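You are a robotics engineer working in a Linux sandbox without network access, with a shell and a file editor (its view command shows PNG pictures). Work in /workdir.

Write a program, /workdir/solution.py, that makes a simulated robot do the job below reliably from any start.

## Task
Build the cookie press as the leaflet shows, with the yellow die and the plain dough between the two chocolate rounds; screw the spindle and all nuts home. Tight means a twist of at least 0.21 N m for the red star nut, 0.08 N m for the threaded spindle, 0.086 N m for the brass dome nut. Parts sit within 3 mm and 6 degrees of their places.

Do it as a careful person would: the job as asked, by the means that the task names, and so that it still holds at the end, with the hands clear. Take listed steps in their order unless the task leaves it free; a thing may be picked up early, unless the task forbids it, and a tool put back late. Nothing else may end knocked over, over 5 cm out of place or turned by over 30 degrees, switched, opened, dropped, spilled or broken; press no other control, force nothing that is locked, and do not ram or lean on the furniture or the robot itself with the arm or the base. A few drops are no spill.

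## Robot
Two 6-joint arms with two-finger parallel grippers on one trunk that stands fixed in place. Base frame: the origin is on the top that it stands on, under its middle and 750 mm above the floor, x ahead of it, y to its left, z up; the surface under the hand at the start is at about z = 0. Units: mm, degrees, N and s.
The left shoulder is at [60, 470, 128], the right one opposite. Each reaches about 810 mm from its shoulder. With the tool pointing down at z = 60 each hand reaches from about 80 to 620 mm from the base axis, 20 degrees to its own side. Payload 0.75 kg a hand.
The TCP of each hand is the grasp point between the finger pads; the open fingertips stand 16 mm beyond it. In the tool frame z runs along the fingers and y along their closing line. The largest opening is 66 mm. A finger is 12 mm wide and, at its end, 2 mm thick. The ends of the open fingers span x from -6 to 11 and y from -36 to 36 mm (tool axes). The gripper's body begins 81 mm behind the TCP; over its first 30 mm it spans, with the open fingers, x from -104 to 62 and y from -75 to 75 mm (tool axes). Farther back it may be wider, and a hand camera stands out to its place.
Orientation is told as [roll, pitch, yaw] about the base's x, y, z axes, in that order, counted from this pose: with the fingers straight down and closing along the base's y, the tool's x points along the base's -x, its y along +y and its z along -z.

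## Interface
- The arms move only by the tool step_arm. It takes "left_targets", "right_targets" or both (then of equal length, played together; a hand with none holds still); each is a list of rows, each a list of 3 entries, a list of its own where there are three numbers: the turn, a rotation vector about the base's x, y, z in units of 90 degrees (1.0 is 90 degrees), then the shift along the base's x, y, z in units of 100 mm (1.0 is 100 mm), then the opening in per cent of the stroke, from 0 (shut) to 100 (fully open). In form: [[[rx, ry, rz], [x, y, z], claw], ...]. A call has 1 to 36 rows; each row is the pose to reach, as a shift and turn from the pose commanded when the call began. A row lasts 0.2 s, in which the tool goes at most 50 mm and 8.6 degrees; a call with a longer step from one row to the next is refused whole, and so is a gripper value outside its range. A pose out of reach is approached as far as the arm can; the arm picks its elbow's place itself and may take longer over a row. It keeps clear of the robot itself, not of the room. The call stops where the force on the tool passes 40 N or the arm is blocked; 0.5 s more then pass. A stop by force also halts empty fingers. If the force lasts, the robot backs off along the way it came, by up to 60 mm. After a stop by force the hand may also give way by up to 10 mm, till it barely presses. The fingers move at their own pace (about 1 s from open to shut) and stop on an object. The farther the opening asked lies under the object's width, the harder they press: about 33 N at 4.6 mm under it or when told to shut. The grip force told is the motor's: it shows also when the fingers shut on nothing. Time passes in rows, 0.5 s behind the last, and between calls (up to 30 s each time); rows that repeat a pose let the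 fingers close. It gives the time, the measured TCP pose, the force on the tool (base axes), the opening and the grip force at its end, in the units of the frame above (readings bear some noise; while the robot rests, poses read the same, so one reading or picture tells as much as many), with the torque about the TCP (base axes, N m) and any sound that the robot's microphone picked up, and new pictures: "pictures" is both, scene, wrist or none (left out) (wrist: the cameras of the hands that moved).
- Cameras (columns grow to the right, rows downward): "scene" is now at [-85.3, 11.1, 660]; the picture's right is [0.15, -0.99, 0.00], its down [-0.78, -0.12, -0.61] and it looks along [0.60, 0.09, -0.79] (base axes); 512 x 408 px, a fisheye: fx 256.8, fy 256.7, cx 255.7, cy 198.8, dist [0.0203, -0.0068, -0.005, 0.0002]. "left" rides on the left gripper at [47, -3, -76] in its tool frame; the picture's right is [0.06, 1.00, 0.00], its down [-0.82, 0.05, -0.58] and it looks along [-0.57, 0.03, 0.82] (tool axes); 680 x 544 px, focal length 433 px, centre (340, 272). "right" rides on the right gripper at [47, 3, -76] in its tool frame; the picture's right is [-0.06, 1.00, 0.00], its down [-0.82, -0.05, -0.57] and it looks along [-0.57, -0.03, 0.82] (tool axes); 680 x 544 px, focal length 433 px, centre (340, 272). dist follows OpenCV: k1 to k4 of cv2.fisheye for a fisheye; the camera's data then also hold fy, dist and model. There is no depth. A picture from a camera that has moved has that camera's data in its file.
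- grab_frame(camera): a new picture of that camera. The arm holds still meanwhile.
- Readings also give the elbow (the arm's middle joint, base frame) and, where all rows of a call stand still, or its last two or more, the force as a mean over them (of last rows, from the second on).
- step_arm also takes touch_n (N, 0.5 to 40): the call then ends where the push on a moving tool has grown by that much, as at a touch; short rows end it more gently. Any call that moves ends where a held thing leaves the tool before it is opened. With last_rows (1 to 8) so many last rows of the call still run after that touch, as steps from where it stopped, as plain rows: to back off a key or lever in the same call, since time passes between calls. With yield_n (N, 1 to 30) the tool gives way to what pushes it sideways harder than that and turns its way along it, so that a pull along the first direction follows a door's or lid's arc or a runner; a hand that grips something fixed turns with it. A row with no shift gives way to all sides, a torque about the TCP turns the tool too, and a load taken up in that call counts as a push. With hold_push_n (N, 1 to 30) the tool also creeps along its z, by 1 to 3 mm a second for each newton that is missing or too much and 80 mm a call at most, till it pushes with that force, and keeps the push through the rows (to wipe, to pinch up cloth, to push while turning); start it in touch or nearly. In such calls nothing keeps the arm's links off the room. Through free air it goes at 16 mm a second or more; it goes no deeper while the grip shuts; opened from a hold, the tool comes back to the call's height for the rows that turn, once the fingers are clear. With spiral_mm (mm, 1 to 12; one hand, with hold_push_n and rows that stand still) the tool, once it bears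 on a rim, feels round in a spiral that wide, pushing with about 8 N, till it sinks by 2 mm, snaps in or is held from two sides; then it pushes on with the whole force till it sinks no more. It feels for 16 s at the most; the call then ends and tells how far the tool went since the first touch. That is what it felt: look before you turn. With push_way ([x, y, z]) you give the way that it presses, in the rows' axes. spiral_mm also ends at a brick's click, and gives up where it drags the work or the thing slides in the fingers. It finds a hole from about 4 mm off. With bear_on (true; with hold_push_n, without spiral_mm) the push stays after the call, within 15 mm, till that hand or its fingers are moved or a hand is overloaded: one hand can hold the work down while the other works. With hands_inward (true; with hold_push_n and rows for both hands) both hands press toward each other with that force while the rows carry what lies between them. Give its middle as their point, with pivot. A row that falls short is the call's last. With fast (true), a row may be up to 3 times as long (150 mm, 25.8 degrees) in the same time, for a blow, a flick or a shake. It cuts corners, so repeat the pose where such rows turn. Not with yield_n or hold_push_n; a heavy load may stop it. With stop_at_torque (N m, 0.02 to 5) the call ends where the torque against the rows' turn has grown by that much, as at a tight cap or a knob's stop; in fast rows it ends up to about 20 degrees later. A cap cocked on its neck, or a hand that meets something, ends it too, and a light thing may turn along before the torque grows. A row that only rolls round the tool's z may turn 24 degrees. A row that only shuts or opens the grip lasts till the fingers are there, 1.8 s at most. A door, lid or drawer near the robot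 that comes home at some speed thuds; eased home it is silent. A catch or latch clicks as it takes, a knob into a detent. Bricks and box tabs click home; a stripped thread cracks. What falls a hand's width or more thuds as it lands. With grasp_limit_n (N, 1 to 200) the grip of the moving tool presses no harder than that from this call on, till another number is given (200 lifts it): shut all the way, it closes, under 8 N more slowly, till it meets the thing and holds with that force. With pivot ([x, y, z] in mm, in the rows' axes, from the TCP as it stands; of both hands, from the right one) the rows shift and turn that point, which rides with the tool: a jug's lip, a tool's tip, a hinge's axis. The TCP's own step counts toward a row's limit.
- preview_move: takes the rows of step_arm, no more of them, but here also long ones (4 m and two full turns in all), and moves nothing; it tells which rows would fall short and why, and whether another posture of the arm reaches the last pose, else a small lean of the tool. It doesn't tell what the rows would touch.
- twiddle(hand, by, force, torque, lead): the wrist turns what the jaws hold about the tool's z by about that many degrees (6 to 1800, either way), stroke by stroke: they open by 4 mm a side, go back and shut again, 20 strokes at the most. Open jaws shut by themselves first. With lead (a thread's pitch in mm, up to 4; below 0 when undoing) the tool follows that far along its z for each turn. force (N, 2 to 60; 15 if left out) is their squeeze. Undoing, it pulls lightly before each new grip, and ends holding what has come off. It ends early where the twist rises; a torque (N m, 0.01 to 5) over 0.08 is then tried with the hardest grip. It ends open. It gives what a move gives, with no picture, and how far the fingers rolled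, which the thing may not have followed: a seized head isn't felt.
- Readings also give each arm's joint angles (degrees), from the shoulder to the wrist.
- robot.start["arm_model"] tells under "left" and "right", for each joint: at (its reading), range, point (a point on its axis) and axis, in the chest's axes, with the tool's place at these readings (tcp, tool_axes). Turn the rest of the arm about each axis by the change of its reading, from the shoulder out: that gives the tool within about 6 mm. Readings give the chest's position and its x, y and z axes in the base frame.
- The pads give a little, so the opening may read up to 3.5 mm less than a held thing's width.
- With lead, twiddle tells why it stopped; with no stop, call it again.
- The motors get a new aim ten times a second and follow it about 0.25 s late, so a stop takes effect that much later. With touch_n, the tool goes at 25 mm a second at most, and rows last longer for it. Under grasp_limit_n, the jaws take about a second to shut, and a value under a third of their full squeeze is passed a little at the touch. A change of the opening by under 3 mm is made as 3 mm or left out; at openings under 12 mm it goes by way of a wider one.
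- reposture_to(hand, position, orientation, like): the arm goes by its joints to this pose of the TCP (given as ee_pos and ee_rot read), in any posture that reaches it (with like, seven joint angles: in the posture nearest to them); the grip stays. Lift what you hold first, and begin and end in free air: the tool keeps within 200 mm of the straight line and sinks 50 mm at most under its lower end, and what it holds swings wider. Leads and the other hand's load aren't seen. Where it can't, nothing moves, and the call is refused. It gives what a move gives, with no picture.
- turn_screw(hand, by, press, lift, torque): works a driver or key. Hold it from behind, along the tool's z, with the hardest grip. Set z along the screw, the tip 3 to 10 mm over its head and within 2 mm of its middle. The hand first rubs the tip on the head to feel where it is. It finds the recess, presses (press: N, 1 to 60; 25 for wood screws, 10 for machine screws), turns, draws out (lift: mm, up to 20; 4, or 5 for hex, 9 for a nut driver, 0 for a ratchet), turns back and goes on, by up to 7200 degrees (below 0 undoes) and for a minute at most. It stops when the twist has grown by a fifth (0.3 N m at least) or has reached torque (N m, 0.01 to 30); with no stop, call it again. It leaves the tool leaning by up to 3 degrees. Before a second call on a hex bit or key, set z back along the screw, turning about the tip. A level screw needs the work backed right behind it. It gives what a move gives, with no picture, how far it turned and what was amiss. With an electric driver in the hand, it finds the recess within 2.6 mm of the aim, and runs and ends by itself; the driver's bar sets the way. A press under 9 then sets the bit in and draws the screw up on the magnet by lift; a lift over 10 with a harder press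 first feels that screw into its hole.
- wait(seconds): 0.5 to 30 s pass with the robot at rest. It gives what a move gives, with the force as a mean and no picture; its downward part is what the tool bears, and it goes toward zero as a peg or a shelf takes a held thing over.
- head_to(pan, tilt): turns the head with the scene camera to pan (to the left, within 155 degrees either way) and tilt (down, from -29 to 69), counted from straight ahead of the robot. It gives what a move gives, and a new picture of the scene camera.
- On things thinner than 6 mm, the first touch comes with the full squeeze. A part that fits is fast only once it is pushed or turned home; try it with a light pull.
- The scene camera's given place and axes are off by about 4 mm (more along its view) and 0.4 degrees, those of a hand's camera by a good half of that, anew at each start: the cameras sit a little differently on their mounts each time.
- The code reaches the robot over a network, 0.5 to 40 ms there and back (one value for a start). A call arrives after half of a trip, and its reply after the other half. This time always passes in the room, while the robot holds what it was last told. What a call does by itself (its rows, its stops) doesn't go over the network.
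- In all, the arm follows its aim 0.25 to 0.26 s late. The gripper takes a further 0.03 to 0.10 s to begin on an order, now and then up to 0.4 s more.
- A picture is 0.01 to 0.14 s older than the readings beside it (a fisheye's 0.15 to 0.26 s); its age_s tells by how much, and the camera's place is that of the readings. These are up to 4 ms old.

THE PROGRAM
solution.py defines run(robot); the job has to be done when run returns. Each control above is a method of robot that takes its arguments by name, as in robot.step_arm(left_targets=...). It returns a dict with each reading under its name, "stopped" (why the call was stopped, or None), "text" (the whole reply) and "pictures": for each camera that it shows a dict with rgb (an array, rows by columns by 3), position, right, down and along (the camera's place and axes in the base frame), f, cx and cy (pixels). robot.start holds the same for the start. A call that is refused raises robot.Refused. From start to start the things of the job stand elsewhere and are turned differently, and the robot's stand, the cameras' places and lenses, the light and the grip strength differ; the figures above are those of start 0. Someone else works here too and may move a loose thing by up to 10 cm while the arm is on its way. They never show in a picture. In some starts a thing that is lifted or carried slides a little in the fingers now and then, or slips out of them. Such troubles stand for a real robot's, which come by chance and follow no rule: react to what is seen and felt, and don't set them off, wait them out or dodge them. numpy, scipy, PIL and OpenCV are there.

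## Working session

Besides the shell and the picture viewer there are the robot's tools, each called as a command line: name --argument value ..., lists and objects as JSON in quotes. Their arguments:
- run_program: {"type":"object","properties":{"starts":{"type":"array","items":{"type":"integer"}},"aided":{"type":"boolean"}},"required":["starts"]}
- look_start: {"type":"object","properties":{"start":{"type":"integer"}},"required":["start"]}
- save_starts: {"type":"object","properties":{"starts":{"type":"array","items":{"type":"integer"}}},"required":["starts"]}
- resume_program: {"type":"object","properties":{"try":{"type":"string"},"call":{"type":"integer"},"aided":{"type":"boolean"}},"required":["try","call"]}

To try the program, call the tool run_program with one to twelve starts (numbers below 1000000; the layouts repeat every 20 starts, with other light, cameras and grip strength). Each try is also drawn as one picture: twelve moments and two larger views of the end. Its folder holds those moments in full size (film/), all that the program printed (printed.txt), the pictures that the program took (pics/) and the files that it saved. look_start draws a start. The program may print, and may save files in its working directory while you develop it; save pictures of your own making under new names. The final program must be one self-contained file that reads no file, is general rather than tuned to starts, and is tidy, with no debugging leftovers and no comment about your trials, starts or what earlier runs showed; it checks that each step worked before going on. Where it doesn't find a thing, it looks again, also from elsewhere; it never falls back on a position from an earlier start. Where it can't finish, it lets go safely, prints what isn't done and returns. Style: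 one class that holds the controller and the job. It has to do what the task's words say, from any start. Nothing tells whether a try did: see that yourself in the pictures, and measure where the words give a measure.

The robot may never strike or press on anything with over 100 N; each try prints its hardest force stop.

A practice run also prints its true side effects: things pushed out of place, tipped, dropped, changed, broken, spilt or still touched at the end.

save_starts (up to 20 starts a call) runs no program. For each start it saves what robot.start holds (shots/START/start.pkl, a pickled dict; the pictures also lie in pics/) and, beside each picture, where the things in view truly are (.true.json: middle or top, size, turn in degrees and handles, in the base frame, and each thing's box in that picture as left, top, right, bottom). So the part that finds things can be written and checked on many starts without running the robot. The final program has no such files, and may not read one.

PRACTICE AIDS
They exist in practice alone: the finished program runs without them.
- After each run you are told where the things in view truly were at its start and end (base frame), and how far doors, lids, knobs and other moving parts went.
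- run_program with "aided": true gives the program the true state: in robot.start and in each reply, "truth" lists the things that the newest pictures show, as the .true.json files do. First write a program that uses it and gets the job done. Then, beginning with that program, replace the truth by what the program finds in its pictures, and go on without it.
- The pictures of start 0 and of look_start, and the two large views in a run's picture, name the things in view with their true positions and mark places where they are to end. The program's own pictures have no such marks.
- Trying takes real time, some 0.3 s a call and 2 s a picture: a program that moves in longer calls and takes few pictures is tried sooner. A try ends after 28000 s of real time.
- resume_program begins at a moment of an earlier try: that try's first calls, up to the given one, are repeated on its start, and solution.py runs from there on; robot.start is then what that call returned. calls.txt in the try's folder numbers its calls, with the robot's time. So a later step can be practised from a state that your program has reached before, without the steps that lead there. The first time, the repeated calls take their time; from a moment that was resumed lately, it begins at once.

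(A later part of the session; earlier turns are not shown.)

```bash
cd /workdir; ./sm 025 9
```

```text
== 025_start0 -1@74 0@190 -1@260 1@260 2@329 3@376 
[223 395s] SETBACK cup the grip on the cup failed
RuntimeError: step takes too long
[345 709s] END cpu 254 MB 394
RuntimeError: step takes too long

== 025_start1 -1@76 0@158 -1@230 1@230 2@304 3@352 4@409 5@458 6@526 7@577 8@624 9@672 10@748 11@883 12@934 
[302 511s] SETBACK chocolate dough 1 the chocolate dough 1 is not on its seat
[480 778s] SETBACK spacer 2 the base is no longer there
[611 974s] SETBACK star nut 1 the fingers have come off the part
[633 1012s] ODD ['stopped in row 1 (left hand): the held thing left the tool; the commanded pose is now the measured one']
[633 1012s] SETBACK star nut 1 stopped in row 1 (left hand): the held thing left the tool; the commanded pose is now the measured one
RuntimeError: step takes too long
[772 1340s] END cpu 297 MB 397
RuntimeError: step takes too long

== 025_start2 -1@77 0@195 -1@266 1@266 
[164 330s] ODD ['stops so far: 1,the hardest at 53 N','stopped in row 20 (left hand): the force on the tool passed its limit at 53 N (the readings are
[164 330s] SETBACK cradle stopped in row 20 (left hand): the force on the tool passed its limit at 53 N (the readings are from after the stop); the co
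[165 332s] ODD ['stops so far: 2,the hardest at 63 N','stopped in row 4 (left hand): the force on the tool passed its limit at 63 N (the readings are 
[165 332s] SETBACK cradle stopped in row 4 (left hand): the force on the tool passed its limit at 63 N (the readings are from after the stop); the com
[166 333s] ODD ['stops so far: 3,the hardest at 63 N','stopped in row 4 (left hand): the force on the tool passed its limit at 49 N (the readings are 
[166 333s] SETBACK cradle stopped in row 4 (left hand): the force on the tool passed its limit at 49 N (the readings are from after the stop); the com
[167 335s] ODD ['stops so far: 4,the hardest at 63 N','stopped in row 4 (left hand): the force on the tool passed its limit at 59 N (the readings are 
[167 335s] SETBACK cradle stopped in row 4 (left hand): the force on the tool passed its limit at 59 N (the readings are from after the stop); the com
[168 337s] ODD ['stops so far: 5,the hardest at 63 N','stopped in row 4 (left hand): the force on the tool passed its limit at 58 N (the readings are 
Gave up: stopped in row 4 (left hand): the force on the tool passed its limit at 63 N (the readings 
== 025_start3 -1@75 0@211 -1@273 1@273 2@336 3@419 4@486 5@536 6@587 7@634 8@683 9@734 10@803 
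[183 348s] SETBACK yellow die the yellow die is no longer there
[487 833s] SETBACK spacer 2 the base is no longer there
[521 895s] SETBACK spacer 2 the base is no longer there
[552 952s] SETBACK spacer 2 the base is no longer there
[584 1010s] SETBACK spacer 2 the base is no longer there
[616 1073s] SETBACK spacer 2 the base is no longer there
[651 1134s] SETBACK spacer 2 the base is no longer there
[660 1151s] END cpu 312 MB 395
Gave up: the base is no longer there. Not in place: spacer 2, bridge, star nut 1, star nut 2, spindl
== 025_start4 -1@72 0@200 -1@268 1@268 2@329 3@420 4@484 5@536 6@582 7@631 8@682 9@732 10@802 11@872 12@923 13@1287 14@1548 
[212 384s] SETBACK yellow die the yellow die is not on its seat
[587 963s] ODD ['stopped in row 1 (left hand): the held thing left the tool; the commanded pose is now the measured one']
[587 963s] SETBACK star nut 1 stopped in row 1 (left hand): the held thing left the tool; the commanded pose is now the measured one
[609 998s] ODD ['stopped in row 1 (left hand): the held thing left the tool; the commanded pose is now the measured one']
[609 998s] SETBACK star nut 1 stopped in row 1 (left hand): the held thing left the tool; the commanded pose is now the measured one
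[632 1034s] ODD ['stopped in row 1 (left hand): the held thing left the tool; the commanded pose is now the measured one']
[632 1034s] SETBACK star nut 1 stopped in row 1 (left hand): the held thing left the tool; the commanded pose is now the measured one
[657 1072s] SETBACK star nut 1 the fingers have come off the part
[860 1279s] TIGHT star nut 1 1.728590202933816
Gave up: the spindle cannot be gripped. Not in place: spindle, hand grip, dome nut.
== 025_start5 -1@72 0@243 -1@314 1@363 2@438 3@524 4@586 5@636 6@690 7@735 8@789 9@844 10@914 11@983 12@1033 
[263 485s] SETBACK yellow die the yellow die is not on its seat
[654 1073s] SETBACK star nut 1 the fingers have come off the part
[682 1112s] SETBACK star nut 1 the fingers have come off the part
RuntimeError: step takes too long
[824 1441s] END cpu 335 MB 395
RuntimeError: step takes too long

== 025_start7 -1@71 0@142 -1@205 1@205 2@270 3@324 4@392 5@440 6@486 7@532 8@579 9@625 10@696 11@774 12@823 
[552 860s] SETBACK star nut 1 the fingers have come off the part
RuntimeError: step takes too long
[690 1189s] END cpu 275 MB 391
RuntimeError: step takes too long

== 025_start9 -1@75 0@196 -1@258 1@258 2@325 3@374 4@433 5@483 6@557 7@600 8@657 9@707 10@783 
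[315 542s] SETBACK chocolate dough 1 the chocolate dough 1 is not on its seat
[490 813s] SETBACK spacer 2 the base is no longer there
[526 880s] SETBACK spacer 2 the base is no longer there
[563 947s] SETBACK spacer 2 the base is no longer there
[590 1001s] ODD ['stopped in row 5 (left hand): the held thing left the tool; the commanded pose is now the measured one']
[590 1001s] SETBACK spacer 2 stopped in row 5 (left hand): the held thing left the tool; the commanded pose is now the measured one
[614 1052s] SETBACK spacer 2 the base is no longer there
[651 1111s] SETBACK spacer 2 the base is no longer there
[663 1130s] END cpu 321 MB 397
Gave up: the base is no longer there. Not in place: spacer 2, bridge, star nut 1, star nut 2, spindl
```

```bash
cd /workdir && ls && wc -l src/*.py && cat src/80_job.py src/90_run.py
```

```text
ba0.py
ba1.py
build.py
dev_log.py
dv.py
ed.py
exp
fake.py
lg.py
lint.py
lv
mk.py
mont.py
pics
plot.py
py
runs
shots
sm
solution.py
src
start0
v
  204 src/10_geom.py
   91 src/15_body.py
   80 src/20_parts.py
   92 src/25_catalogue.py
  237 src/30_vision.py
  156 src/35_search.py
  118 src/40_calib.py
  256 src/50_arms.py
  156 src/60_look.py
  267 src/70_handle.py
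  210 src/80_job.py
    4 src/90_run.py
 1871 total
    # ---- the job

    def build(self):
        """Does the whole job, or as much of it as can be done, and clears the hands."""
        jobs = [(self.fit_part, step) for step in LEAFLET]
        for index in (1, 0):  # the dish may lie in the base's way until it is fitted
            jobs.insert(index, (self.fetch_base, FOOTING))
        try:
            self.survey()
            while jobs:
                dbg_state(self, ([k for k, x in enumerate(LEAFLET) if x is jobs[0][1]] + [-1])[0])
                self.persist(*jobs[0])
                del jobs[0]
            print("The cookie press is built.")
        except self.troubles as trouble:
            print(f"Gave up: {trouble}. Not in place: {', '.join(step.part for _, step in jobs if step.onto)}.")
        dbg_state(self, "end")
        self.withdraw()

    def withdraw(self):
        for _ in range(3):
            try:
                self.free_hands()
                for arm in self.arms:
                    if not arm.parked:
                        self.park(arm)
                return
            except self.troubles as trouble:
                print(f"The hands are not yet clear: {trouble}.")

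    def fetch_base(self, step):
        """Drags the base, stroke by stroke, to where both arms can work on it."""
        base = self.things[step.part]
        for _ in range(6):
            dbg("base", base.at[:3, 3], heading(base.at[:3, 0]), misplacement(base.at))
            if misplacement(base.at) < 14:
                return
            strokes = [stroke for stroke in self.strokes(base) if misplacement(stroke[-1]) < misplacement(base.at) - 6]
            if not strokes and misplacement(base.at) < 50:
                return
            _, arm, tool, shift, end = cheapest(strokes, "the base cannot be dragged")
            dbg("stroke", round(_), arm.hand, readings_for(arm, tool).round(), shift, end[:3, 3], heading(end[:3, 0]))
            self.grip(arm, base, tool)
            start = arm.tool
            self.feel(arm, moved(start, shift), Z * 8, 12, unit(shift), press=70)
            end = moved(end, (offset(arm.tool, start)[:3] - shift) * [1, 1, 0])
            self.let_go(arm, 24, 70)
            self.put(base, end)
            self.hunt(base)
        raise Setback("the base does not come to the work spot")

    def strokes(self, base):
        """The ways to drag the base by a collar, along the line that the fingers close on.

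        Each is a cost, an arm, the tool's first pose, its shift and the base's last pose.
        """
        hand, slab = hand_body(base.grasp.width + 20), hand_body(0, base.form.skin)
        slab.limits = slab.limits[-1:]
        around = [self.obstacles(arm, base) for arm in self.arms]
        for x, veer in product((POST_X, -POST_X), range(-72, 73, 8)):
            way = turn(Z * veer) @ unit((WORK_SPOT - base.at[:3, 3]) * [1, 1, 0])
            poses = list(trail(base.at, x, way))
            gaps = np.array([hand_gap(slab, at, around[0], 10) for at in poses])
            scrapes = np.maximum.accumulate(np.minimum(gaps[0] + np.arange(len(poses)), 10) - gaps)
            costs = [misplacement(at) for at in poses] + scrapes + scrapes ** 2 / 4
            for (arm, points), pitch, skew in product(zip(self.arms, around), (-54, -62, -70), (-102, -90, -78, 78, 90, 102)):
                tool = pose(carry(base.at, X * x), turn(Z * (heading(way) + skew))) @ grip_pose(base.grasp, pitch)
                risk = 0.0
                for index in range(costs.argmin() + 1):
                    tools = [backed(moved(tool, 10 * index * way), back) for back in (0, 35, 70)]
                    stations = [readings_for(arm, at) for at in tools]
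                    room = min(map(joint_room, stations))
                    gap = room > 0 and min(*(3 * hand_gap(hand, inverse(poses[index]) @ at, base.form.skin) for at in tools),
                                           *(arm_gap(arm, hand, joints, points) for joints in stations))
                    if gap < 7:
                        break
                    risk = max(risk, 20 / (room + 3) + 80 / gap + abs(abs(skew) - 90) / 5)
                    if index > 1:
                        yield costs[index] + risk, arm, tool, 10 * index * way, poses[index]

    def persist(self, action, step):
        """Tries a step again and again, sorting things out in between."""
        for attempt in range(6):
            try:
                if attempt == 0 or not self.recover(step):
                    action(step)
                return
            except self.troubles as setback:
                dbg("SETBACK", step.part, setback)
                trouble = setback
        raise Setback(trouble)

    def recover(self, step):
        """Frees the hands and finds a step's things again; tells whether the step is done after all."""
        self.free_hands()
        thing = self.things[step.part]
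        self.locate(thing)
        if step.onto is None:
            return False
        root = self.things[step.onto]
        while root.parent:
            root = self.things[root.parent]
        self.locate(root)
        return self.accept(thing, step)

    def free_hands(self):
        for arm in self.arms:
            self.relax(arm)
            if arm.load and self.draw_out(arm):
                self.put_down(arm)
            elif arm.load:
                self.let_go(arm)
            elif arm.opening < OPEN and not arm.parked:
                self.set_fingers(arm, arm.width + 8)
                if hand_gap(hand_body(OPEN), arm.tool, self.obstacles(arm)) < 5:
                    self.glide(arm, backed(arm.tool, 35), 12)

    def accept(self, thing, step):
        """Counts a part as fitted if it is on its seat, and tight if it has to be; tells whether it is."""
        if self.within(thing, step, 3.5, 6) and (thing.tight or not step.thread):
            thing.parent = step.onto
        return thing.parent is not None

    def fit_part(self, step):
        thing = self.things[step.part]
        if step.fall and self.within(thing, step, step.fall, 30):
            arm = self.coax(thing, step)
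        else:
            arm = self.bring(thing, step)
            if step.thread:
                self.screw(arm, step)
            self.let_go(arm)
        self.put(thing, spun(self.seat_of(step), heading((inverse(self.seat_of(step)) @ thing.at)[:3, 0])))
        if not (self.inspect(thing, self.look(arm)) and self.accept(thing, step)):
            raise Setback(f"the {thing.name} is not on its seat")

    def coax(self, thing, step):
        """Rubs the shut fingertips on the high side of a part that has stuck on its way down."""
        top = thing.form.skin[thing.form.skin[:, 2] > thing.form.height - 0.5]
        top = top[np.abs(norm(top[:, :2]) - min(thing.form.radius, 30)) < 2]
        spot = max(carry(thing.at, top * [0.85, 0.85, 1]), key=lambda point: point[2])
        tools = [tool_pose(spot, 0, pitch, yaw) @ pose(-Z * 16) for pitch in (0, -20, -40) for yaw in range(0, 360, 15)]
        checks = [(hand_body(0), rise, 0) for rise in (0, 30)]
        _, tool, arm = cheapest((*self.stance(arm, tools, checks, self.obstacles(arm, thing)), arm) for arm in self.arms)
        if tool is None:
            raise Setback(f"the {thing.name} is stuck out of reach")
        arm.opening = 0
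        self.travel(arm, moved(tool, Z * 30))
        self.feel(arm, moved(tool, -Z * 4), Z * 16, 4, press=2)
        for radius in (3, 5):
            self.stir(arm, Z * 16, radius)
        self.relax(arm)
        self.glide(arm, moved(tool, Z * 30), 10)
        return arm

    def screw(self, arm, step):
        """Screws the held part on, stroke by stroke, until the twist beyond its free running is ample."""
        dbg_state(self, step.part)
        thing, (pitch, tight) = arm.load, step.thread
        low, high = self.roll_limit(arm, -4), self.roll_limit(arm, 4)
        if high - low < 150:
            raise Setback(f"there is no room to turn the {thing.name}")
        self.relax(arm)
        while arm.joints[5] > low + ROLL_STEP:
            self.wind(arm, -ROLL_STEP, 0)
        twists, places, share = [], [], 0.0
        for _ in range(int((step.entry / pitch + 3) * 360 / ROLL_STEP)):
            if arm.joints[5] > high - 5:
                self.regrip(arm, step, np.mean(places[-10:], 0), low)
            twists.append(self.wind(arm, np.clip(ROLL_STEP * (1.1 - share), 4, min(ROLL_STEP, high - arm.joints[5])), pitch))
            places.append(carry(arm.tool, Z * 13))
            running, share = min(np.median(twists), 0.18), 0.0
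            if twists[-1] > running + 0.045:
                share = (np.mean([self.wind(arm, 0, 0) for _ in range(4)]) - running) / (1.3 * tight + 0.03)
                dbg("share", round(share, 2), running)
            if share > 1:
                thing.tight = True
                dbg_tight(self, arm, step)
                return
        raise Setback(f"the {thing.name} does not get tight")

    def roll_limit(self, arm, stride):
        """The farthest that the wrist can roll this way."""
        joints, body = arm.joints.copy(), hand_body(OPEN)
        while joints[5] * np.sign(stride) < JOINT_HIGH[5] - 5 and arm_gap(arm, body, joints, self.fixtures) > 20:
            joints[5] += stride
        return joints[5]

    def wind(self, arm, degrees, pitch):
        """Turns the load along its thread, pressing lightly and giving way sideways; tells the twist felt."""
        give = (self.reply[arm.hand + "_ft_force"] - Z * 2) * [0.06, 0.06, 0.12]
        tool = righted(moved(arm.tool, give - Z * pitch * degrees / 360), -Z, Z * 13)
        self.play((arm, [readings_for(arm, spun(tool, degrees))]), leading=False, fast=True)
        dbg_roll(self, arm)
        if abs(arm.width - arm.load.grasp.width) > 5:
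            arm.load = None
            raise Setback("the fingers have come off the part")
        return self.reply[arm.hand + "_ft_torque"][2]

    def regrip(self, arm, step, place, limit):
        """Lets a part on its thread go, rolls the wrist back above it and takes hold of it again."""
        dbg_more()
        thing, hold = arm.load, arm.load.grasp
        height = max(thing.at[2, 3], self.seat_of(step)[2, 3]) + grip_pose(hold, 0)[2, 3]
        tool = pose(np.r_[place[:2], height], swing(arm.tool[:3, 2], -Z) @ arm.tool[:3, :3])
        tool = spun(tool, -hold.step * ((arm.joints[5] - limit) // hold.step))
        self.let_go(arm, 18, 22)
        self.play((arm, np.linspace(arm.joints, readings_for(arm, backed(tool, 22)), 16)[1:]), fast=True)
        self.close_on(arm, thing, tool)



def run(robot):
    CookiePress(robot).build()
```

```bash
cd /workdir && cat src/50_arms.py src/25_catalogue.py
```

```text
# -------------------------------------------------------------- controller

# Tool poses of the left arm (place; roll, pitch, yaw), mirrored for the right one.
CALIBRATION_POSES = (
    ((360, 160, 270), 0, -10, -40), ((420, 140, 310), -30, -10, -30), ((390, 140, 360), -20, -10, 40),
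    ((400, 300, 380), -30, 20, 30), ((240, 410, 380), -30, -10, 40), ((300, 340, 340), -20, -50, 10),
    ((190, 190, 320), 30, -50, -30), ((150, 180, 285), -40, -10, -10), ((150, 260, 290), -40, 0, 60),
    ((280, 420, 200), -40, -10, 30))
SURVEY_POSES = (
    ((270, 530, 230), 0, 15, 0), ((420, 500, 230), 0, 10, 0), ((410, 340, 250), 0, 10, 0),
    ((330, 330, 250), 0, 15, 0), ((220, 330, 260), 0, 15, 0), ((140, 160, 260), -15, 15, 0),
    ((250, 140, 260), -10, 15, 0), ((350, 140, 260), -15, 15, 0))
PARKING_POSE = ((250, 400, 270), 0, 0, 0)
OPEN = 66.0
EYE, GAZE = np.array([47.0, 0, -76]), unit(np.array([-0.42, 0, 0.91]))
WORK_SPOT = np.array([165.0, 56, 0])
POST_REACH = 475.0
TRAIL_LENGTH = 160.0
LIFT = 50.0
ENTERED = 6.0
ROLL_STEP = 24.0


class Setback(Exception):
    """A step did not work this time."""


def cheapest(options, failure="no way to do it"):
    """The option whose first entry is least."""
    best = min(options, key=lambda option: option[0], default=None)
    if best is None:
        raise Setback(failure)
    return best


def ways_round(at, step):
    """A part's pose, spun to each of the ways that it can be gripped."""
    if abs(at[2, 2]) < 0.5:
        return [spun(at, heading(at[2, :2]) + spin) for spin in (0, 180)]
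    return [spun(at, spin) for spin in range(0, 360, step)]


def fit_step(thing):
    """The turn between the ways that a part can be fitted."""
    return 180 if thing.form.repeat == 180 else 10


def misplacement(base):
    """How far a pose of the base is from one where both arms can work on it."""
    posts = carry(base, [X * POST_X, -X * POST_X])
    return max(norm((base[:3, 3] - WORK_SPOT) * [0.5, 1, 0]), norm((posts - SHOULDER["left"])[:, :2]).max() - POST_REACH)


def trail(base, x, way):
    """The base's pose after each 10 mm that its collar at x is dragged along a way."""
    collar = base @ pose(X * x)
    for _ in range(33):
        yield collar @ pose(-X * x)
        collar = moved(collar, 10 * way, turn(np.degrees(10 / TRAIL_LENGTH) * np.sign(x) * np.cross(collar[:3, 0], way)))


def righted(tool, axis, tip):
    """A tool pose, turned about a point of it part of the way back to pointing along an axis."""
    tilt = unit(np.cross(tool[:3, 2], axis)) * 0.4 * max(angle(tool[:3, 2], axis) - 0.5, 0)
    return moved(tool @ pose(tip), rotation=turn(tilt)) @ pose(-tip)


def sided(arm, place, roll, pitch, yaw):
    side = SIDE[arm.hand]
    return tool_pose(np.multiply(place, [1, side, 1]), roll * side, pitch, yaw * side)


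def paced(hand, path, speed):
    """Rows along a dense joint path that speed up and slow down gently; speed is in mm a row."""
    tools = [chain(hand, joints)[0] for joints in path]
    steps = np.array([offset(b, a) for a, b in zip(tools, tools[1:])])
    costs = np.max([norm(steps[:, :3]), norm(steps[:, 3:]) * 5.8, np.abs(np.diff(path, axis=0)).max(1) * 3.5], 0)
    costs = np.r_[0, np.cumsum(costs + 1e-9)]
    for count in range(1, 1000):
        ramp = np.arange(1, count + 1)
        profile = np.minimum(np.minimum(ramp, ramp[::-1]) * 14.0 - 6.0, speed)
        if profile.sum() >= costs[-1]:
            break
    marks = np.cumsum(profile) / profile.sum() * costs[-1]
    return list(np.transpose([np.interp(marks, costs, column) for column in np.transpose(path)]))


class CookiePress:
    """The controller and the job."""

    def __init__(self, robot):
        self.robot = robot
        self.troubles = Setback, robot.Refused
        self.dice = np.random.default_rng(0)
        self.arms = [Record(hand=hand, errors=np.zeros(24), cast=np.ones(3), lead=np.zeros(6), strain=np.zeros(6),
                            pressed=0.0, opening=OPEN, load=None, parked=True) for hand in HANDS]
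        self.things = {}
        self.fixtures = robot_points()
        self.note(robot.start)

    # ---- moving

    def note(self, reply):
        """Takes the arms' state from a reply."""
        for arm in self.arms:
            arm.reading = tool_pose(reply[arm.hand + "_ee_pos"], *reply[arm.hand + "_ee_rot"])
            arm.joints = joints_for(arm.hand, arm.reading)
            arm.tool = true_chain(arm, arm.joints)[0]
            arm.width = reply[arm.hand + "_gripper_width"]
            if "left the tool" in (reply.get("stopped") or ""):
                arm.load = None
            if arm.load:
                self.put(arm.load, arm.tool @ arm.hold)
        self.reply = reply

    def play(self, *moves, leading=True, **options):
        """Plays joint rows, given as (arm, rows), as a rule leading each joint by its friction."""
        for first in range(0, max(len(rows) for _, rows in moves), 36):
            count = min(36, max(len(rows) for _, rows in moves) - first)
            targets, orders = {}, []
            for arm, rows in moves:
                origin = commanded(arm.hand, arm.joints + arm.lead)
                before, lead, targets[arm.hand + "_targets"] = arm.joints, arm.lead, []
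                for index in range(first, first + count):
                    joints = rows[min(index, len(rows) - 1)]
                    lead = next_lead(lead, leading * (joints - before), friction_play(arm.hand, joints), count < 3)
                    step = offset(commanded(arm.hand, joints + lead), origin)
                    targets[arm.hand + "_targets"].append(
                        [(step[3:] / 90).tolist(), (step[:3] / 100).tolist(), 100 * arm.opening / OPEN])
                    before = joints
                orders.append((arm, arm.joints, before, lead))
            self.note(self.robot.step_arm(**targets, **options))
            for arm, start, goal, lead in orders:
                lag, limit = goal + lead - arm.joints, friction_play(arm.hand, goal)
                if self.reply["stopped"]:
                    arm.lead, arm.strain = np.zeros((2, 6))
                else:
                    sliding = (count < 3) & ((arm.joints - start) * np.sign(lead) > 0.2)
                    arm.lead = np.where(sliding, lead, np.clip(lag, -limit, limit))
                    arm.strain = arm.strain + lag - arm.lead
            if self.reply["stopped"]:
                raise Setback(self.reply["stopped"])

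    def sweep(self, arm, stations, speed=42.0):
        """Rows that take the arm's joints through these stations."""
        stations, arm.pressed = [arm.joints] + list(stations), 0.0
        return [row for a, b in zip(stations, stations[1:]) for row in paced(arm.hand, np.linspace(a, b, 25), speed)]

    def glide(self, arm, tool, speed=20.0):
        """Moves the tool along a straight line, as far as the arm reaches."""
        path = [readings_for(arm, blend(arm.tool, tool, share)) for share in np.linspace(0.1, 1, 10)]
        path = list(takewhile(lambda joints: joint_room(joints) > -9, path))
        arm.pressed = 0.0
        if path:
            self.play((arm, paced(arm.hand, [arm.joints] + path, speed)))

    def nudge(self, arm, tool, tip, advance=(0, 0, 0)):
        """One small step that brings a point of the tool, above all, toward its aim, and then on by advance.

        The big joints stick and jump, so the wrist stands in for small moves of theirs.
        """
        weights = np.array([1, 1, 0.5, 1.3, 1.3, 1.5])
        miss = (0.65 * offset(tool @ pose(tip), arm.tool @ pose(tip)) + np.r_[advance, 0, 0, 0]) * weights
        rates, options = tip_rates(arm, tip) * weights[:, None], []
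        for big in product((0, 1), repeat=3):
            used = rates * (big + (1, 1, 1))
            step = np.linalg.solve(used.T @ used + 0.01 * np.eye(6), used.T @ miss)
            jumps = JOINT_JUMPS * np.where(step * arm.lead > 0, 0.4, 1)
            options.append((norm(used @ step - miss) ** 2 + ((used * jumps) ** 2).sum(), step))
        self.play((arm, [arm.joints + cheapest(options)[1]] * 2))

    def settle(self, arm, tool, tip):
        """Corrects the tool until a point of it is near its aim."""
        for tolerance in np.arange(0.6, 1.5, 0.06):
            miss = offset(tool @ pose(tip), arm.tool @ pose(tip))
            dbg("  settle", miss)
            if norm(miss[:2]) < tolerance and abs(miss[2]) < 0.6 + tolerance and norm(miss[3:]) < 0.3 + tolerance:
                return
            self.nudge(arm, tool, tip)

    def feel(self, arm, tool, tip, stride, way=-Z, press=4.0, steer=True):
        """Steps along a way toward a pose until the tool trails its aim by `press`; tells how far is left.

        Without steering, the tool is free to follow sideways whatever guides it.
        """
        def left():
            return (carry(tool, tip) - carry(arm.tool, tip)) @ way

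        while arm.pressed < press and left() > 1 and norm(np.array(self.reply[arm.hand + "_ft_force"])) < 30:
            before = left()
            step = min(0.85 * before + 0.3, stride)
            arm.strain *= arm.pressed > 0
            if steer:
                self.nudge(arm, moved(tool, -way * before), tip, way * step)
            else:
                ahead = righted(moved(arm.tool, way * step), tool[:3, 2], tip)
                self.play((arm, [readings_for(arm, ahead)] * 2), leading=False)
            arm.pressed = max(0.0, arm.pressed + step - 1.4 * (before - left()) - 0.4)
            dbg("  feel", offset(tool @ pose(tip), arm.tool @ pose(tip)), round(arm.pressed, 1), self.reply[arm.hand + "_ft_force"], arm.width)
        return left()

    def stir(self, arm, tip, radius):
        """Swings a point of the tool once round a circle by the wrist, pressing on as before."""
        rates, before = tip_rates(arm, tip)[[0, 1, 5], 3:], carry(arm.tool, tip)
        ring = circle(radius, 10, self.dice.uniform(0, 360))
        shifts = at_height(np.vstack([ring, ring[0], [0, 0]]), 0)
        self.play((arm, [arm.joints + np.r_[0, 0, 0, step] for step in shifts @ np.linalg.pinv(rates).T]))
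        arm.pressed = max(0.0, arm.pressed + (carry(arm.tool, tip) - before)[2])
        dbg("  stir", radius, carry(arm.tool, tip) - before)

    def relax(self, arm):
        """Takes back what the arm was told beyond where it got to."""
        count = 1 + int(norm(arm.strain * JOINT_LEVERS) / 20)
        share = arm.strain / count
        for _ in range(count if arm.pressed else 0):
            arm.lead = arm.lead + share
            self.play((arm, [arm.joints]))
        arm.strain, arm.pressed = np.zeros(6), 0.0

    def set_fingers(self, arm, opening, rows=2, **options):
        arm.opening = min(opening, OPEN)
        self.play((arm, [arm.joints] * rows), **options)

    def move_both(self, station):
        self.play(*[(arm, self.sweep(arm, [joints_for(arm.hand, sided(arm, *station))])) for arm in self.arms])

    def obstacles(self, arm, spared=None):
        """Points on all that this arm has to keep clear of."""
        other = self.arms[arm is self.arms[0]]
        spared = [thing.name for root in (spared, arm.load) if root for thing in self.family(root)]
        parked = carry(sided(other, *PARKING_POSE), hand_body(OPEN).corners)
        return np.vstack([self.fixtures, parked] + [carry(thing.at, thing.form.skin[::2])
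                                                    for thing in self.things.values() if thing.name not in spared])

    def travel(self, arm, tool):
        """Takes the tool to a pose round all obstacles, with the other arm out of the way."""
        other = self.arms[arm is self.arms[0]]
        if not other.parked:
            self.park(other)
        arm.parked = False
        load = carry(arm.hold, arm.load.form.skin) if arm.load else None
        body, points = hand_body(max(arm.width, arm.opening), load), self.obstacles(arm)
        goal = readings_for(arm, tool)
        if joint_room(goal) < -6:
            raise Setback("out of reach")
        for margin in (18, 10, 5):
            stations = route(arm, body, goal, points, margin, self.dice)
            if stations is not None:
                dbg("travel", arm.hand, margin, len(stations), goal.round())
                return self.play((arm, self.sweep(arm, stations, 6 + 2 * margin)))
        raise Setback("no free way for the arm")

    def park(self, arm):
        self.travel(arm, sided(arm, *PARKING_POSE))
        arm.parked = True

POST_X, POST_TOP, COLLAR_TOP = 64.0, 202.0, 52.0


def post(x):
    return [solid(9, 14, COLLAR_TOP, x, rounding=(0, 0.6)), solid(5, COLLAR_TOP, 174, x, rounding=(0, 1)),
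            solid(4, 174, POST_TOP, x, rounding=(0, 1.5))]


def plate(width, thickness, holes=()):
    return solid(oblong(158, width), 0, thickness, rounding=(0.2, 0.2),
                 holes=[*holes, (POST_X, 0, 5.8), (-POST_X, 0, 5.8)])


FORMS = {
    "base": shape("teal", [solid(oblong(180, 115), 0, 14, rounding=(2.5, 2.5)), *post(POST_X), *post(-POST_X),
                           solid(33.2, 14, 16.3, holes=bore(31), rounding=(0, 0.8))], repeat=180, tilts=[0]),
    "cradle": shape("teal", [plate(58, 10, bore(23.5))], repeat=180, tilts=[0]),
    "bridge": shape("teal", [plate(32, 14), solid(12.9, 14, 20, holes=bore(7), rounding=(0, 1.2))],
                    repeat=180, tilts=[0]),
    "cup": shape("brass", [solid(22.5, 0, 13, holes=bore(18)), solid(28, 9, 30, holes=bore(23.9), rounding=(1.5, 1.5))]),
    "hand grip": shape("black", [solid(29, 0, 12, holes=bore(23.5), rounding=(2, 2)), solid(11, 0, 12, holes=bore(4.8))],
                       2.5, clarity=0.75),
    "yellow die": shape("yellow", [solid(22.5, 0, 9)]),
    "red die": shape("red", [solid(22.5, 0, 9)]),
    "blue die": shape("blue", [solid(22.5, 0, 9)]),
    "dish": shape("steel", [solid(29, 0, 16, holes=bore(26.7), rounding=(3, 0.8)), solid(26.7, 0, 2.5, rounding=(0, 0))]),
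    "chocolate dough": shape("brown", [solid(18, 0, 22, rounding=(2.4, 2.4))]),
    "plain dough": shape("cream", [solid(18, 0, 22, rounding=(2.4, 2.4))]),
    "star nut": shape("red", [solid(circle(16.3, 6), 3, 17, holes=bore(4.4), rounding=(0.3, 0.3)),
                              solid(9, 0, 3, holes=bore(4.4), rounding=(0.3, 0))], 2, repeat=60),
    "piston": shape("white", [solid(19, 0, 10.5, rounding=(1.3, 1.3)), solid(7, 10.5, 26, rounding=(0, 1.2))], 2.5),
    "dome nut": shape("brass", [solid(12.8, 0, 16), solid(10.6, 12, 22, rounding=(0, 6.5))], 2, clarity=0.8),
    "spacer": shape("steel", [solid(9, 0, 110, holes=bore(5.7), rounding=(1, 1))], 2.5, clarity=0.8, tilts=[0, 90]),
    "barrel": shape("clear", [solid(22.5, 0, 80, holes=bore(19.8), rounding=(0.3, 0.3))], clarity=0.72, tilts=[0, 90]),
    "holder": shape("wood", [solid(14, 0, 24, holes=bore(7.3), rounding=(0, 1.5))], 2, clarity=0.72, tilts=[0]),
    "spindle": shape("steel", [solid(5.6, 0, 48, rounding=(1.5, 0), crests=np.arange(5.4, 46, 4)),
                               solid(circle(14.6, 8, 22.5), 48, 63, rounding=(0.5, 0.5)),
                               solid(4, 63, 86, rounding=(0, 1))], 2, repeat=45, clarity=0.5, tilts=[90, 0]),
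}


def grasp(width, floor, force=200, step=15, x=0, peg=0):
    """How a part is held: its width there, the fingertips' height on it and the squeeze.

    step is the turn between the ways to hold it, x is the place along it,
    and peg is the height of the peg that it is kept on.
    """
    return Record(width=width, floor=floor, force=force, soft=force < 7, step=step, x=x, peg=peg)


GRASPS = {
    "base": grasp(18, 37), "dish": grasp(58, 8), "cradle": grasp(58, 1.8, step=180, x=8),
    "yellow die": grasp(45, 4.8), "cup": grasp(56, 15), "barrel": grasp(45, 55, force=15),
    "chocolate dough": grasp(36, 11, force=3.5), "plain dough": grasp(36, 11, force=3.5),
    "piston": grasp(14, 13), "spacer": grasp(18, 88, peg=35), "bridge": grasp(32, 2.5, step=180), "star nut": grasp(28, 5, step=60),
    "spindle": grasp(27, 49, step=45), "hand grip": grasp(58, 2), "dome nut": grasp(25.6, 3)}


def seating(part, onto, height, entry, x=0.0, fall=0.0, bite=3.5, play=6.0, thread=None):
    """A part's place on another.

    It enters `entry` above that place, has to be felt going in by `bite`, and is let go `fall`
    above its place, where the hand can go no deeper.  Seen within `play` of its axis, it is
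    in its guide.  thread is a screw's pitch and the twist that is tight.
    """
    return Record(part=part, onto=onto, place=pose((x, 0, height)), entry=entry, fall=fall, bite=bite, play=play,
                  thread=thread)


LEAFLET = (
    seating("dish", "base", 14, 2.5, bite=-2, play=3.2), seating("cradle", "base", COLLAR_TOP, 150, fall=39),
    seating("yellow die", "cup", 13, 17, fall=13, bite=1.9), seating("cup", "cradle", 0, 10), seating("barrel", "cup", 22, 8),
    seating("chocolate dough 1", "barrel", 0, 80, fall=74), seating("plain dough", "barrel", 22, 58, fall=52),
    seating("chocolate dough 2", "barrel", 44, 36, fall=30), seating("piston", "barrel", 66, 14, fall=2),
    seating("spacer 1", "base", 62, 140, POST_X), seating("spacer 2", "base", 62, 140, -POST_X),
    seating("bridge", "base", 172, 30),
    seating("star nut 1", "base", 186, 16, POST_X, thread=(1.25, 0.21)),
    seating("star nut 2", "base", 186, 16, -POST_X, thread=(1.25, 0.21)),
    seating("spindle", "bridge", -5, 25, bite=-1.5, thread=(4, 0.08)), seating("hand grip", "spindle", 63, 23),
    seating("dome nut", "spindle", 75, 11, bite=-1.5, thread=(1.25, 0.086)))
FOOTING = seating("base", None, 0, 0)
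STAND = seating("spindle", "holder", 0, 24)


def grip_pose(hold, pitch, pad=3.0):
    """The tool's pose in the frame of the part that it grips; pad is the part's place across the fingers."""
    lean = np.radians(abs(pitch))
    depth = 3 + 8 * np.sin(lean) ** 2
    height = hold.floor + depth * np.cos(lean) + 6 * np.sin(lean)
    return tool_pose((hold.x, 0, height), pitch=pitch) @ pose((-pad, 0, depth - 16))
```

```bash
cd /workdir && cat src/70_handle.py
```

```text
    # ---- planning

    def stance(self, arm, tools, checks, points, fineness=0.2):
        """The cost and pose of the best of these tool poses; checks are (body, rise, way back).

        An outstretched arm is less steady, which counts by the fineness of the work.
        """
        best = np.inf, None
        for tool in tools:
            if joint_room(readings_for(arm, tool)) < 0:
                continue
            stations = [readings_for(arm, backed(moved(tool, Z * rise), back)) for _, rise, back in checks]
            room = min(map(joint_room, stations))
            cost = 3 / (room + 3) + abs(stations[0][5]) / 600 + abs(stations[0][3]) / 400 if room > 0 else np.inf
            cost += (min(stations[0][2], 0) / 40) ** 2 * fineness
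            for (body, _, _), joints in zip(checks, stations):
                if cost < best[0]:
                    gap = arm_gap(arm, body, joints, points, 14)
                    cost += 1 / (gap + 0.5) if gap > 0.4 else np.inf
            if cost < best[0]:
                best = cost, tool
        return best

    def placing(self, arm, thing, grip, seats, step, points):
        """The cost and tool pose of the best way to set a thing, held like this, on one of these seats."""
        loose = hand_body(thing.grasp.width + 8)
        loaded = hand_body(thing.grasp.width, carry(inverse(grip), thing.form.skin))
        checks = [(loose, rise, 0) for rise in np.linspace(step.fall, step.entry + 10, 3)]
        return self.stance(arm, [at @ grip for seat in seats for at in ways_round(seat, fit_step(thing))],
                           checks + [(loose, step.fall, 35), (loaded, step.entry + 20, 0)], points, 1)

    def plan(self, thing, seats, step):
        """The best arm and tool poses for taking a thing to one of these seats, or None."""
        hold, options = thing.grasp, []
        wide, loose = hand_body(min(hold.width + 14, OPEN)), hand_body(hold.width + 8)
        for arm in self.arms:
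            points = self.obstacles(arm, thing)
            for pitch in [0] if step.thread else sorted(range(-90, 91, 10), key=abs):
                cost = (pitch / 45) ** 2 + abs(pitch) / 100
                if options and cost + 0.8 > cheapest(options)[0]:
                    continue
                grip = grip_pose(hold, pitch, 0 if step.thread else 3)
                loaded = hand_body(hold.width, carry(inverse(grip), thing.form.skin))
                taking, pick = self.stance(arm, [at @ grip for at in ways_round(thing.at, hold.step)],
                                           [(wide, 0, 0), (wide, 0, 20), (wide, 0, 45), (loose, 25, 0),
                                            (loaded, LIFT, 0)], points)
                if pick is None:
                    continue
                setting, place = self.placing(arm, thing, grip, seats, step, points)
                if place is not None:
                    options.append((cost + taking + setting, Record(arm=arm, pick=pick, place=place, grip=grip)))
                    dbg("  option", arm.hand, pitch, round(taking, 2), round(setting, 2), readings_for(arm, pick).round(), readings_for(arm, place).round())
        return cheapest(options)[1] if options else None

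    # ---- handling

    def grip(self, arm, thing, tool):
        """Goes to a thing, looks at it once more and shuts the fingers on it."""
        hold, grip = thing.grasp, inverse(thing.at) @ tool
        arm.opening = min(hold.width + 14, OPEN)
        self.travel(arm, backed(tool, 45))
        lean = 0.1 if angle(thing.at[:3, 2], Z) < 1.5 else 2
        if not self.track(thing, self.look(arm), [1.5, 1.5, 0.4, lean, lean, 2], [5, 5, 0.4, lean, lean, 6]):
            raise Setback(f"the {thing.name} is no longer there")
        self.glide(arm, backed(thing.at @ grip, 24))
        self.close_on(arm, thing, thing.at @ grip)

    def close_on(self, arm, thing, tool):
        """Feels the open fingers forward to a pose and shuts them on a thing."""
        hold, tip = thing.grasp, Z * 13
        if self.feel(arm, tool, tip, 8, tool[:3, 2]) > 2:
            raise Setback(f"something is in the way to the {thing.name}")
        self.settle(arm, tool, tip)
        self.set_fingers(arm, 0, 8 if hold.soft else 2, grasp_limit_n=hold.force)
        dbg("gripped", thing.name, arm.width, self.reply[arm.hand + "_finger_force"])
        if not -4.5 - 5 * hold.soft < arm.width - hold.width < 2.5:
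            raise Setback(f"the grip on the {thing.name} failed")
        arm.strain, arm.pressed = np.zeros(6), 0.0
        arm.load, arm.hold = thing, inverse(arm.tool) @ thing.at
        arm.hold[1, 3] -= carry(inverse(arm.tool) @ tool, tip)[1]

    def let_go(self, arm, gap=8, back=35):
        self.relax(arm)
        thing, arm.load = arm.load, None
        self.set_fingers(arm, thing.grasp.width + gap)
        if arm.width < arm.opening - 3:  # the fingertips are wedged in a bore
            dbg("WEDGED", arm.width)
            self.set_fingers(arm, arm.width - 3)
        self.glide(arm, backed(arm.tool, back), 12)

    def seat_of(self, step):
        return self.things[step.onto].at @ step.place

    def within(self, thing, step, height, tilt):
        """Whether a part is in line with its seat, at most so high above it and so tilted."""
        local = inverse(self.seat_of(step)) @ thing.at
        dbg("within", step.part, local[:3, 3], round(angle(local[:3, 2], Z), 1))
        return norm(local[:2, 3]) < step.play and -3.5 < local[2, 3] < height and angle(local[:3, 2], Z) < tilt

    def aim(self, arm, seat, like):
        """The tool pose, turned about like the given one, at which the load is on a seat."""
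        spin = heading((inverse(seat) @ like @ arm.hold)[:3, 0])
        if fit_step(arm.load) == 180:
            spin -= wrap(spin, 180)
        return spun(seat, spin) @ inverse(arm.hold)

    def sight(self, arm, step, hover):
        """Looks past the load at what it is to go onto, from both sides, and at the load itself."""
        target, load = self.things[step.onto], arm.load
        mouth = carry(self.seat_of(step), Z * step.entry)
        rim = carry(target.at, target.form.edges[:, :3])
        rim = rim[(np.abs(rim[:, 2] - mouth[2]) < 2) & (norm(rim - mouth) < load.form.radius + 12)][::2]
        body, points = hand_body(arm.width, carry(arm.hold, load.form.skin)), self.obstacles(arm)
        view, views = self.look(arm)[0], []
        self.measure_load(arm, [view])
        mount = inverse(arm.tool) @ view.camera
        for side in (1, -1):
            options = []
            for aside, ahead, rise in product((12, 25, 45), (0, 15, 30), (0, 25, 60, 110)):
                tool = moved(hover, side * aside * hover[:3, 1] + ahead * np.cross(hover[:3, 1], Z) + Z * rise)
                joints = readings_for(arm, tool)
                if joint_room(joints) > 0 and arm_gap(arm, body, joints, points) > 7:
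                    view.camera = tool @ mount
                    seen = in_sight(view, rim, [(load.form, tool @ arm.hold)]).mean()
                    options.append((norm([aside - 25, ahead, rise]) / 200 - seen, tool))
                    dbg_skip("  sight", aside, ahead, rise, seen)
            self.travel(arm, cheapest(options + [(1, hover)])[1])
            views += self.look(arm)
            self.measure_load(arm, views[-1:])
            hide(views[-1], load.form, load.at)
        self.put(load, pose(-Z * 1e3))
        seen = self.track_upright(target, views)
        self.note(self.reply)
        if not seen and target.parent is None:
            raise Setback(f"the {target.name} is no longer there")

    def enter(self, arm, step, tool):
        """Lines the load up with its seat and feels it in."""
        self.travel(arm, moved(tool, Z * (step.entry + 20)))
        for _ in range(3):
            self.sight(arm, step, moved(tool, Z * (step.entry + 14)))
            planned, tool, tip = tool, self.aim(arm, self.seat_of(step), tool), arm.hold[:3, 3]
            if norm(offset(tool, planned) * [1, 1, 1, 2, 2, 0]) > 10:
                tool = self.placing(arm, arm.load, inverse(arm.hold), [self.seat_of(step)], step, self.obstacles(arm))[1]
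                dbg("replanned", tool is not None)
            if tool is None:
                raise Setback(f"the {step.part} has slid in the fingers")
            self.travel(arm, moved(tool, Z * (step.entry + 14)))
            self.feel(arm, moved(tool, Z * (step.entry + 3)), tip, 5)
            self.settle(arm, moved(tool, Z * (step.entry + 3)), tip)
            self.feel(arm, moved(tool, Z * step.entry), tip, 3, press=1)
            depth = min(ENTERED, step.entry - step.fall)
            depth -= self.work_down(arm, moved(tool, Z * (step.entry - depth)), tip)
            dbg("entered", step.part, round(depth, 1), offset(arm.tool @ pose(tip), tool @ pose(tip)))
            if depth > step.bite:
                return
            self.relax(arm)
            self.glide(arm, moved(arm.tool, Z * (depth + 12)), 10)
        raise Setback(f"the {step.part} does not go in")

    def lower(self, arm, step):
        """Takes an entered load down to its thread, or as far as the hand goes."""
        tool, tip = moved(self.aim(arm, self.seat_of(step), arm.tool), Z * step.fall), arm.hold[:3, 3]
        if step.thread:
            self.feel(arm, tool, tip, 3, press=3, steer=False)
        elif step.entry - step.fall > ENTERED:
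            self.work_down(arm, tool, tip)
        dbg("lowered", step.part, offset(arm.tool @ pose(tip), tool @ pose(tip)))

    def work_down(self, arm, tool, tip):
        """Presses the load lightly down to a pose, stirring it where it sticks; tells how far is left."""
        for radius in (0, 1.5, 2.5, 3.5):
            if radius:
                self.stir(arm, tip, radius)
            left = self.feel(arm, tool, tip, 7, press=4 + 1.5 * radius, steer=False)
            if left < 2:
                break
        return left

    def bring(self, thing, step):
        """Takes a thing to its seat, by way of a stand or the table where one grip won't do."""
        plan = self.plan(thing, [self.seat_of(step)], step)
        if not plan:
            self.hand_on(thing)
            plan = self.plan(thing, [self.seat_of(step)], step)
        if not plan:
            raise Setback(f"no grip takes the {thing.name} to its place")
        entered = self.within(thing, step, step.entry - 3, 8)
        self.grip(plan.arm, thing, plan.pick)
        if not entered:
            self.lift(plan.arm)
            self.enter(plan.arm, step, plan.place)
        self.lower(plan.arm, step)
        return plan.arm

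    def lift(self, arm):
        foot, peg = arm.load.at[:3, 3], arm.load.grasp.peg
        self.glide(arm, moved(arm.tool, Z * LIFT), 14)
        self.fixtures = np.vstack([self.fixtures] + [foot + at_height(circle(5, 4), z) for z in range(0, peg, 6)])

    def draw_out(self, arm):
        """Raises the load straight up until it is clear of all else; tells whether it came."""
        body, points = hand_body(arm.width, carry(arm.hold, arm.load.form.skin)), self.obstacles(arm)
        rises = [rise for rise in range(0, 170, 5) if hand_gap(body, moved(arm.tool, Z * rise), points) < 2]
        return not rises or self.feel(arm, moved(arm.tool, Z * (max(rises) + 12)), arm.hold[:3, 3], 5, Z, press=6) < 5

    def hand_on(self, thing):
        """Stands a thing upright where it can be gripped from above."""
        plan = self.plan(thing, *self.stands_for(thing))
        if not plan:
            raise Setback(f"the {thing.name} cannot be gripped")
        self.grip(plan.arm, thing, plan.pick)
        self.lift(plan.arm)
        self.put_down(plan.arm)
        self.locate(thing, self.look(plan.arm))

    def stands_for(self, thing):
        """The seats on which a thing can be left standing, and the way onto them."""
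        if thing.name == STAND.part:
            return [self.seat_of(STAND)], STAND
        return [pose(place) for place in self.free_places(thing)], seating(thing.name, None, 0, 0)

    def put_down(self, arm):
        """Stands the load in a safe place and lets go."""
        thing, grip = arm.load, inverse(arm.hold)
        seats, step = self.stands_for(thing)
        place = self.placing(arm, thing, grip, seats, step, self.obstacles(arm))[1]
        if place is None:
            raise Setback(f"there is no place to put the {thing.name} down")
        if step is STAND:
            self.enter(arm, step, place)
            self.lower(arm, step)
        else:
            self.travel(arm, moved(place, Z * 20))
            self.measure_load(arm, self.look(arm))
            self.feel(arm, self.aim(arm, place @ inverse(grip), place), arm.hold[:3, 3], 5)
        self.let_go(arm)

    def free_places(self, thing):
        """A few clear places on the table, as near as may be to both arms."""
        places, points = grid(range(110, 400, 15), range(-150, 200, 15), [0]), self.obstacles(self.arms[0], thing)
        room = np.array([(norm((points - place)[:, :2]) - 0.25 * points[:, 2]).min() for place in places])
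        reach = np.max([norm(places - SHOULDER[hand]) + 40 * SIDE[hand] for hand in HANDS], 0)
        places = places[np.argsort(reach - 8 * np.minimum(room, thing.form.radius + 25))[:40]]
        checks, grip = [(hand_body(OPEN), rise, 0) for rise in (0, LIFT)], grip_pose(thing.grasp, 0)
        return sorted(places, key=lambda place: sum(
            min(9, self.stance(arm, [at @ grip for at in ways_round(pose(place), 45)], checks, points)[0])
            for arm in self.arms))[:3]

    def inspect(self, thing, views=()):
        """Sees from two or three sides whether a thing is about where it should be."""
        views = list(views)
        for count in (2, 3):
            while len(views) < count:
                views += self.look_at(middle_of(thing.form, thing.at), views, thing)
            if self.track(thing, views, [1.5, 1.5, 1.5, 1.5, 1.5, 10], [3, 3, 5, 6, 6, 20]):
                return views
        return None

    def locate(self, thing, views=()):
        """Finds a loose thing again."""
        views = self.inspect(thing, views)
        if not views:
            self.hunt(thing)
        elif lowest(thing.form, thing.at) < max(SUPPORTS) + 2:
            self.put(thing, at_rest(views, thing.form, thing.at, self.others(thing))[1])
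```

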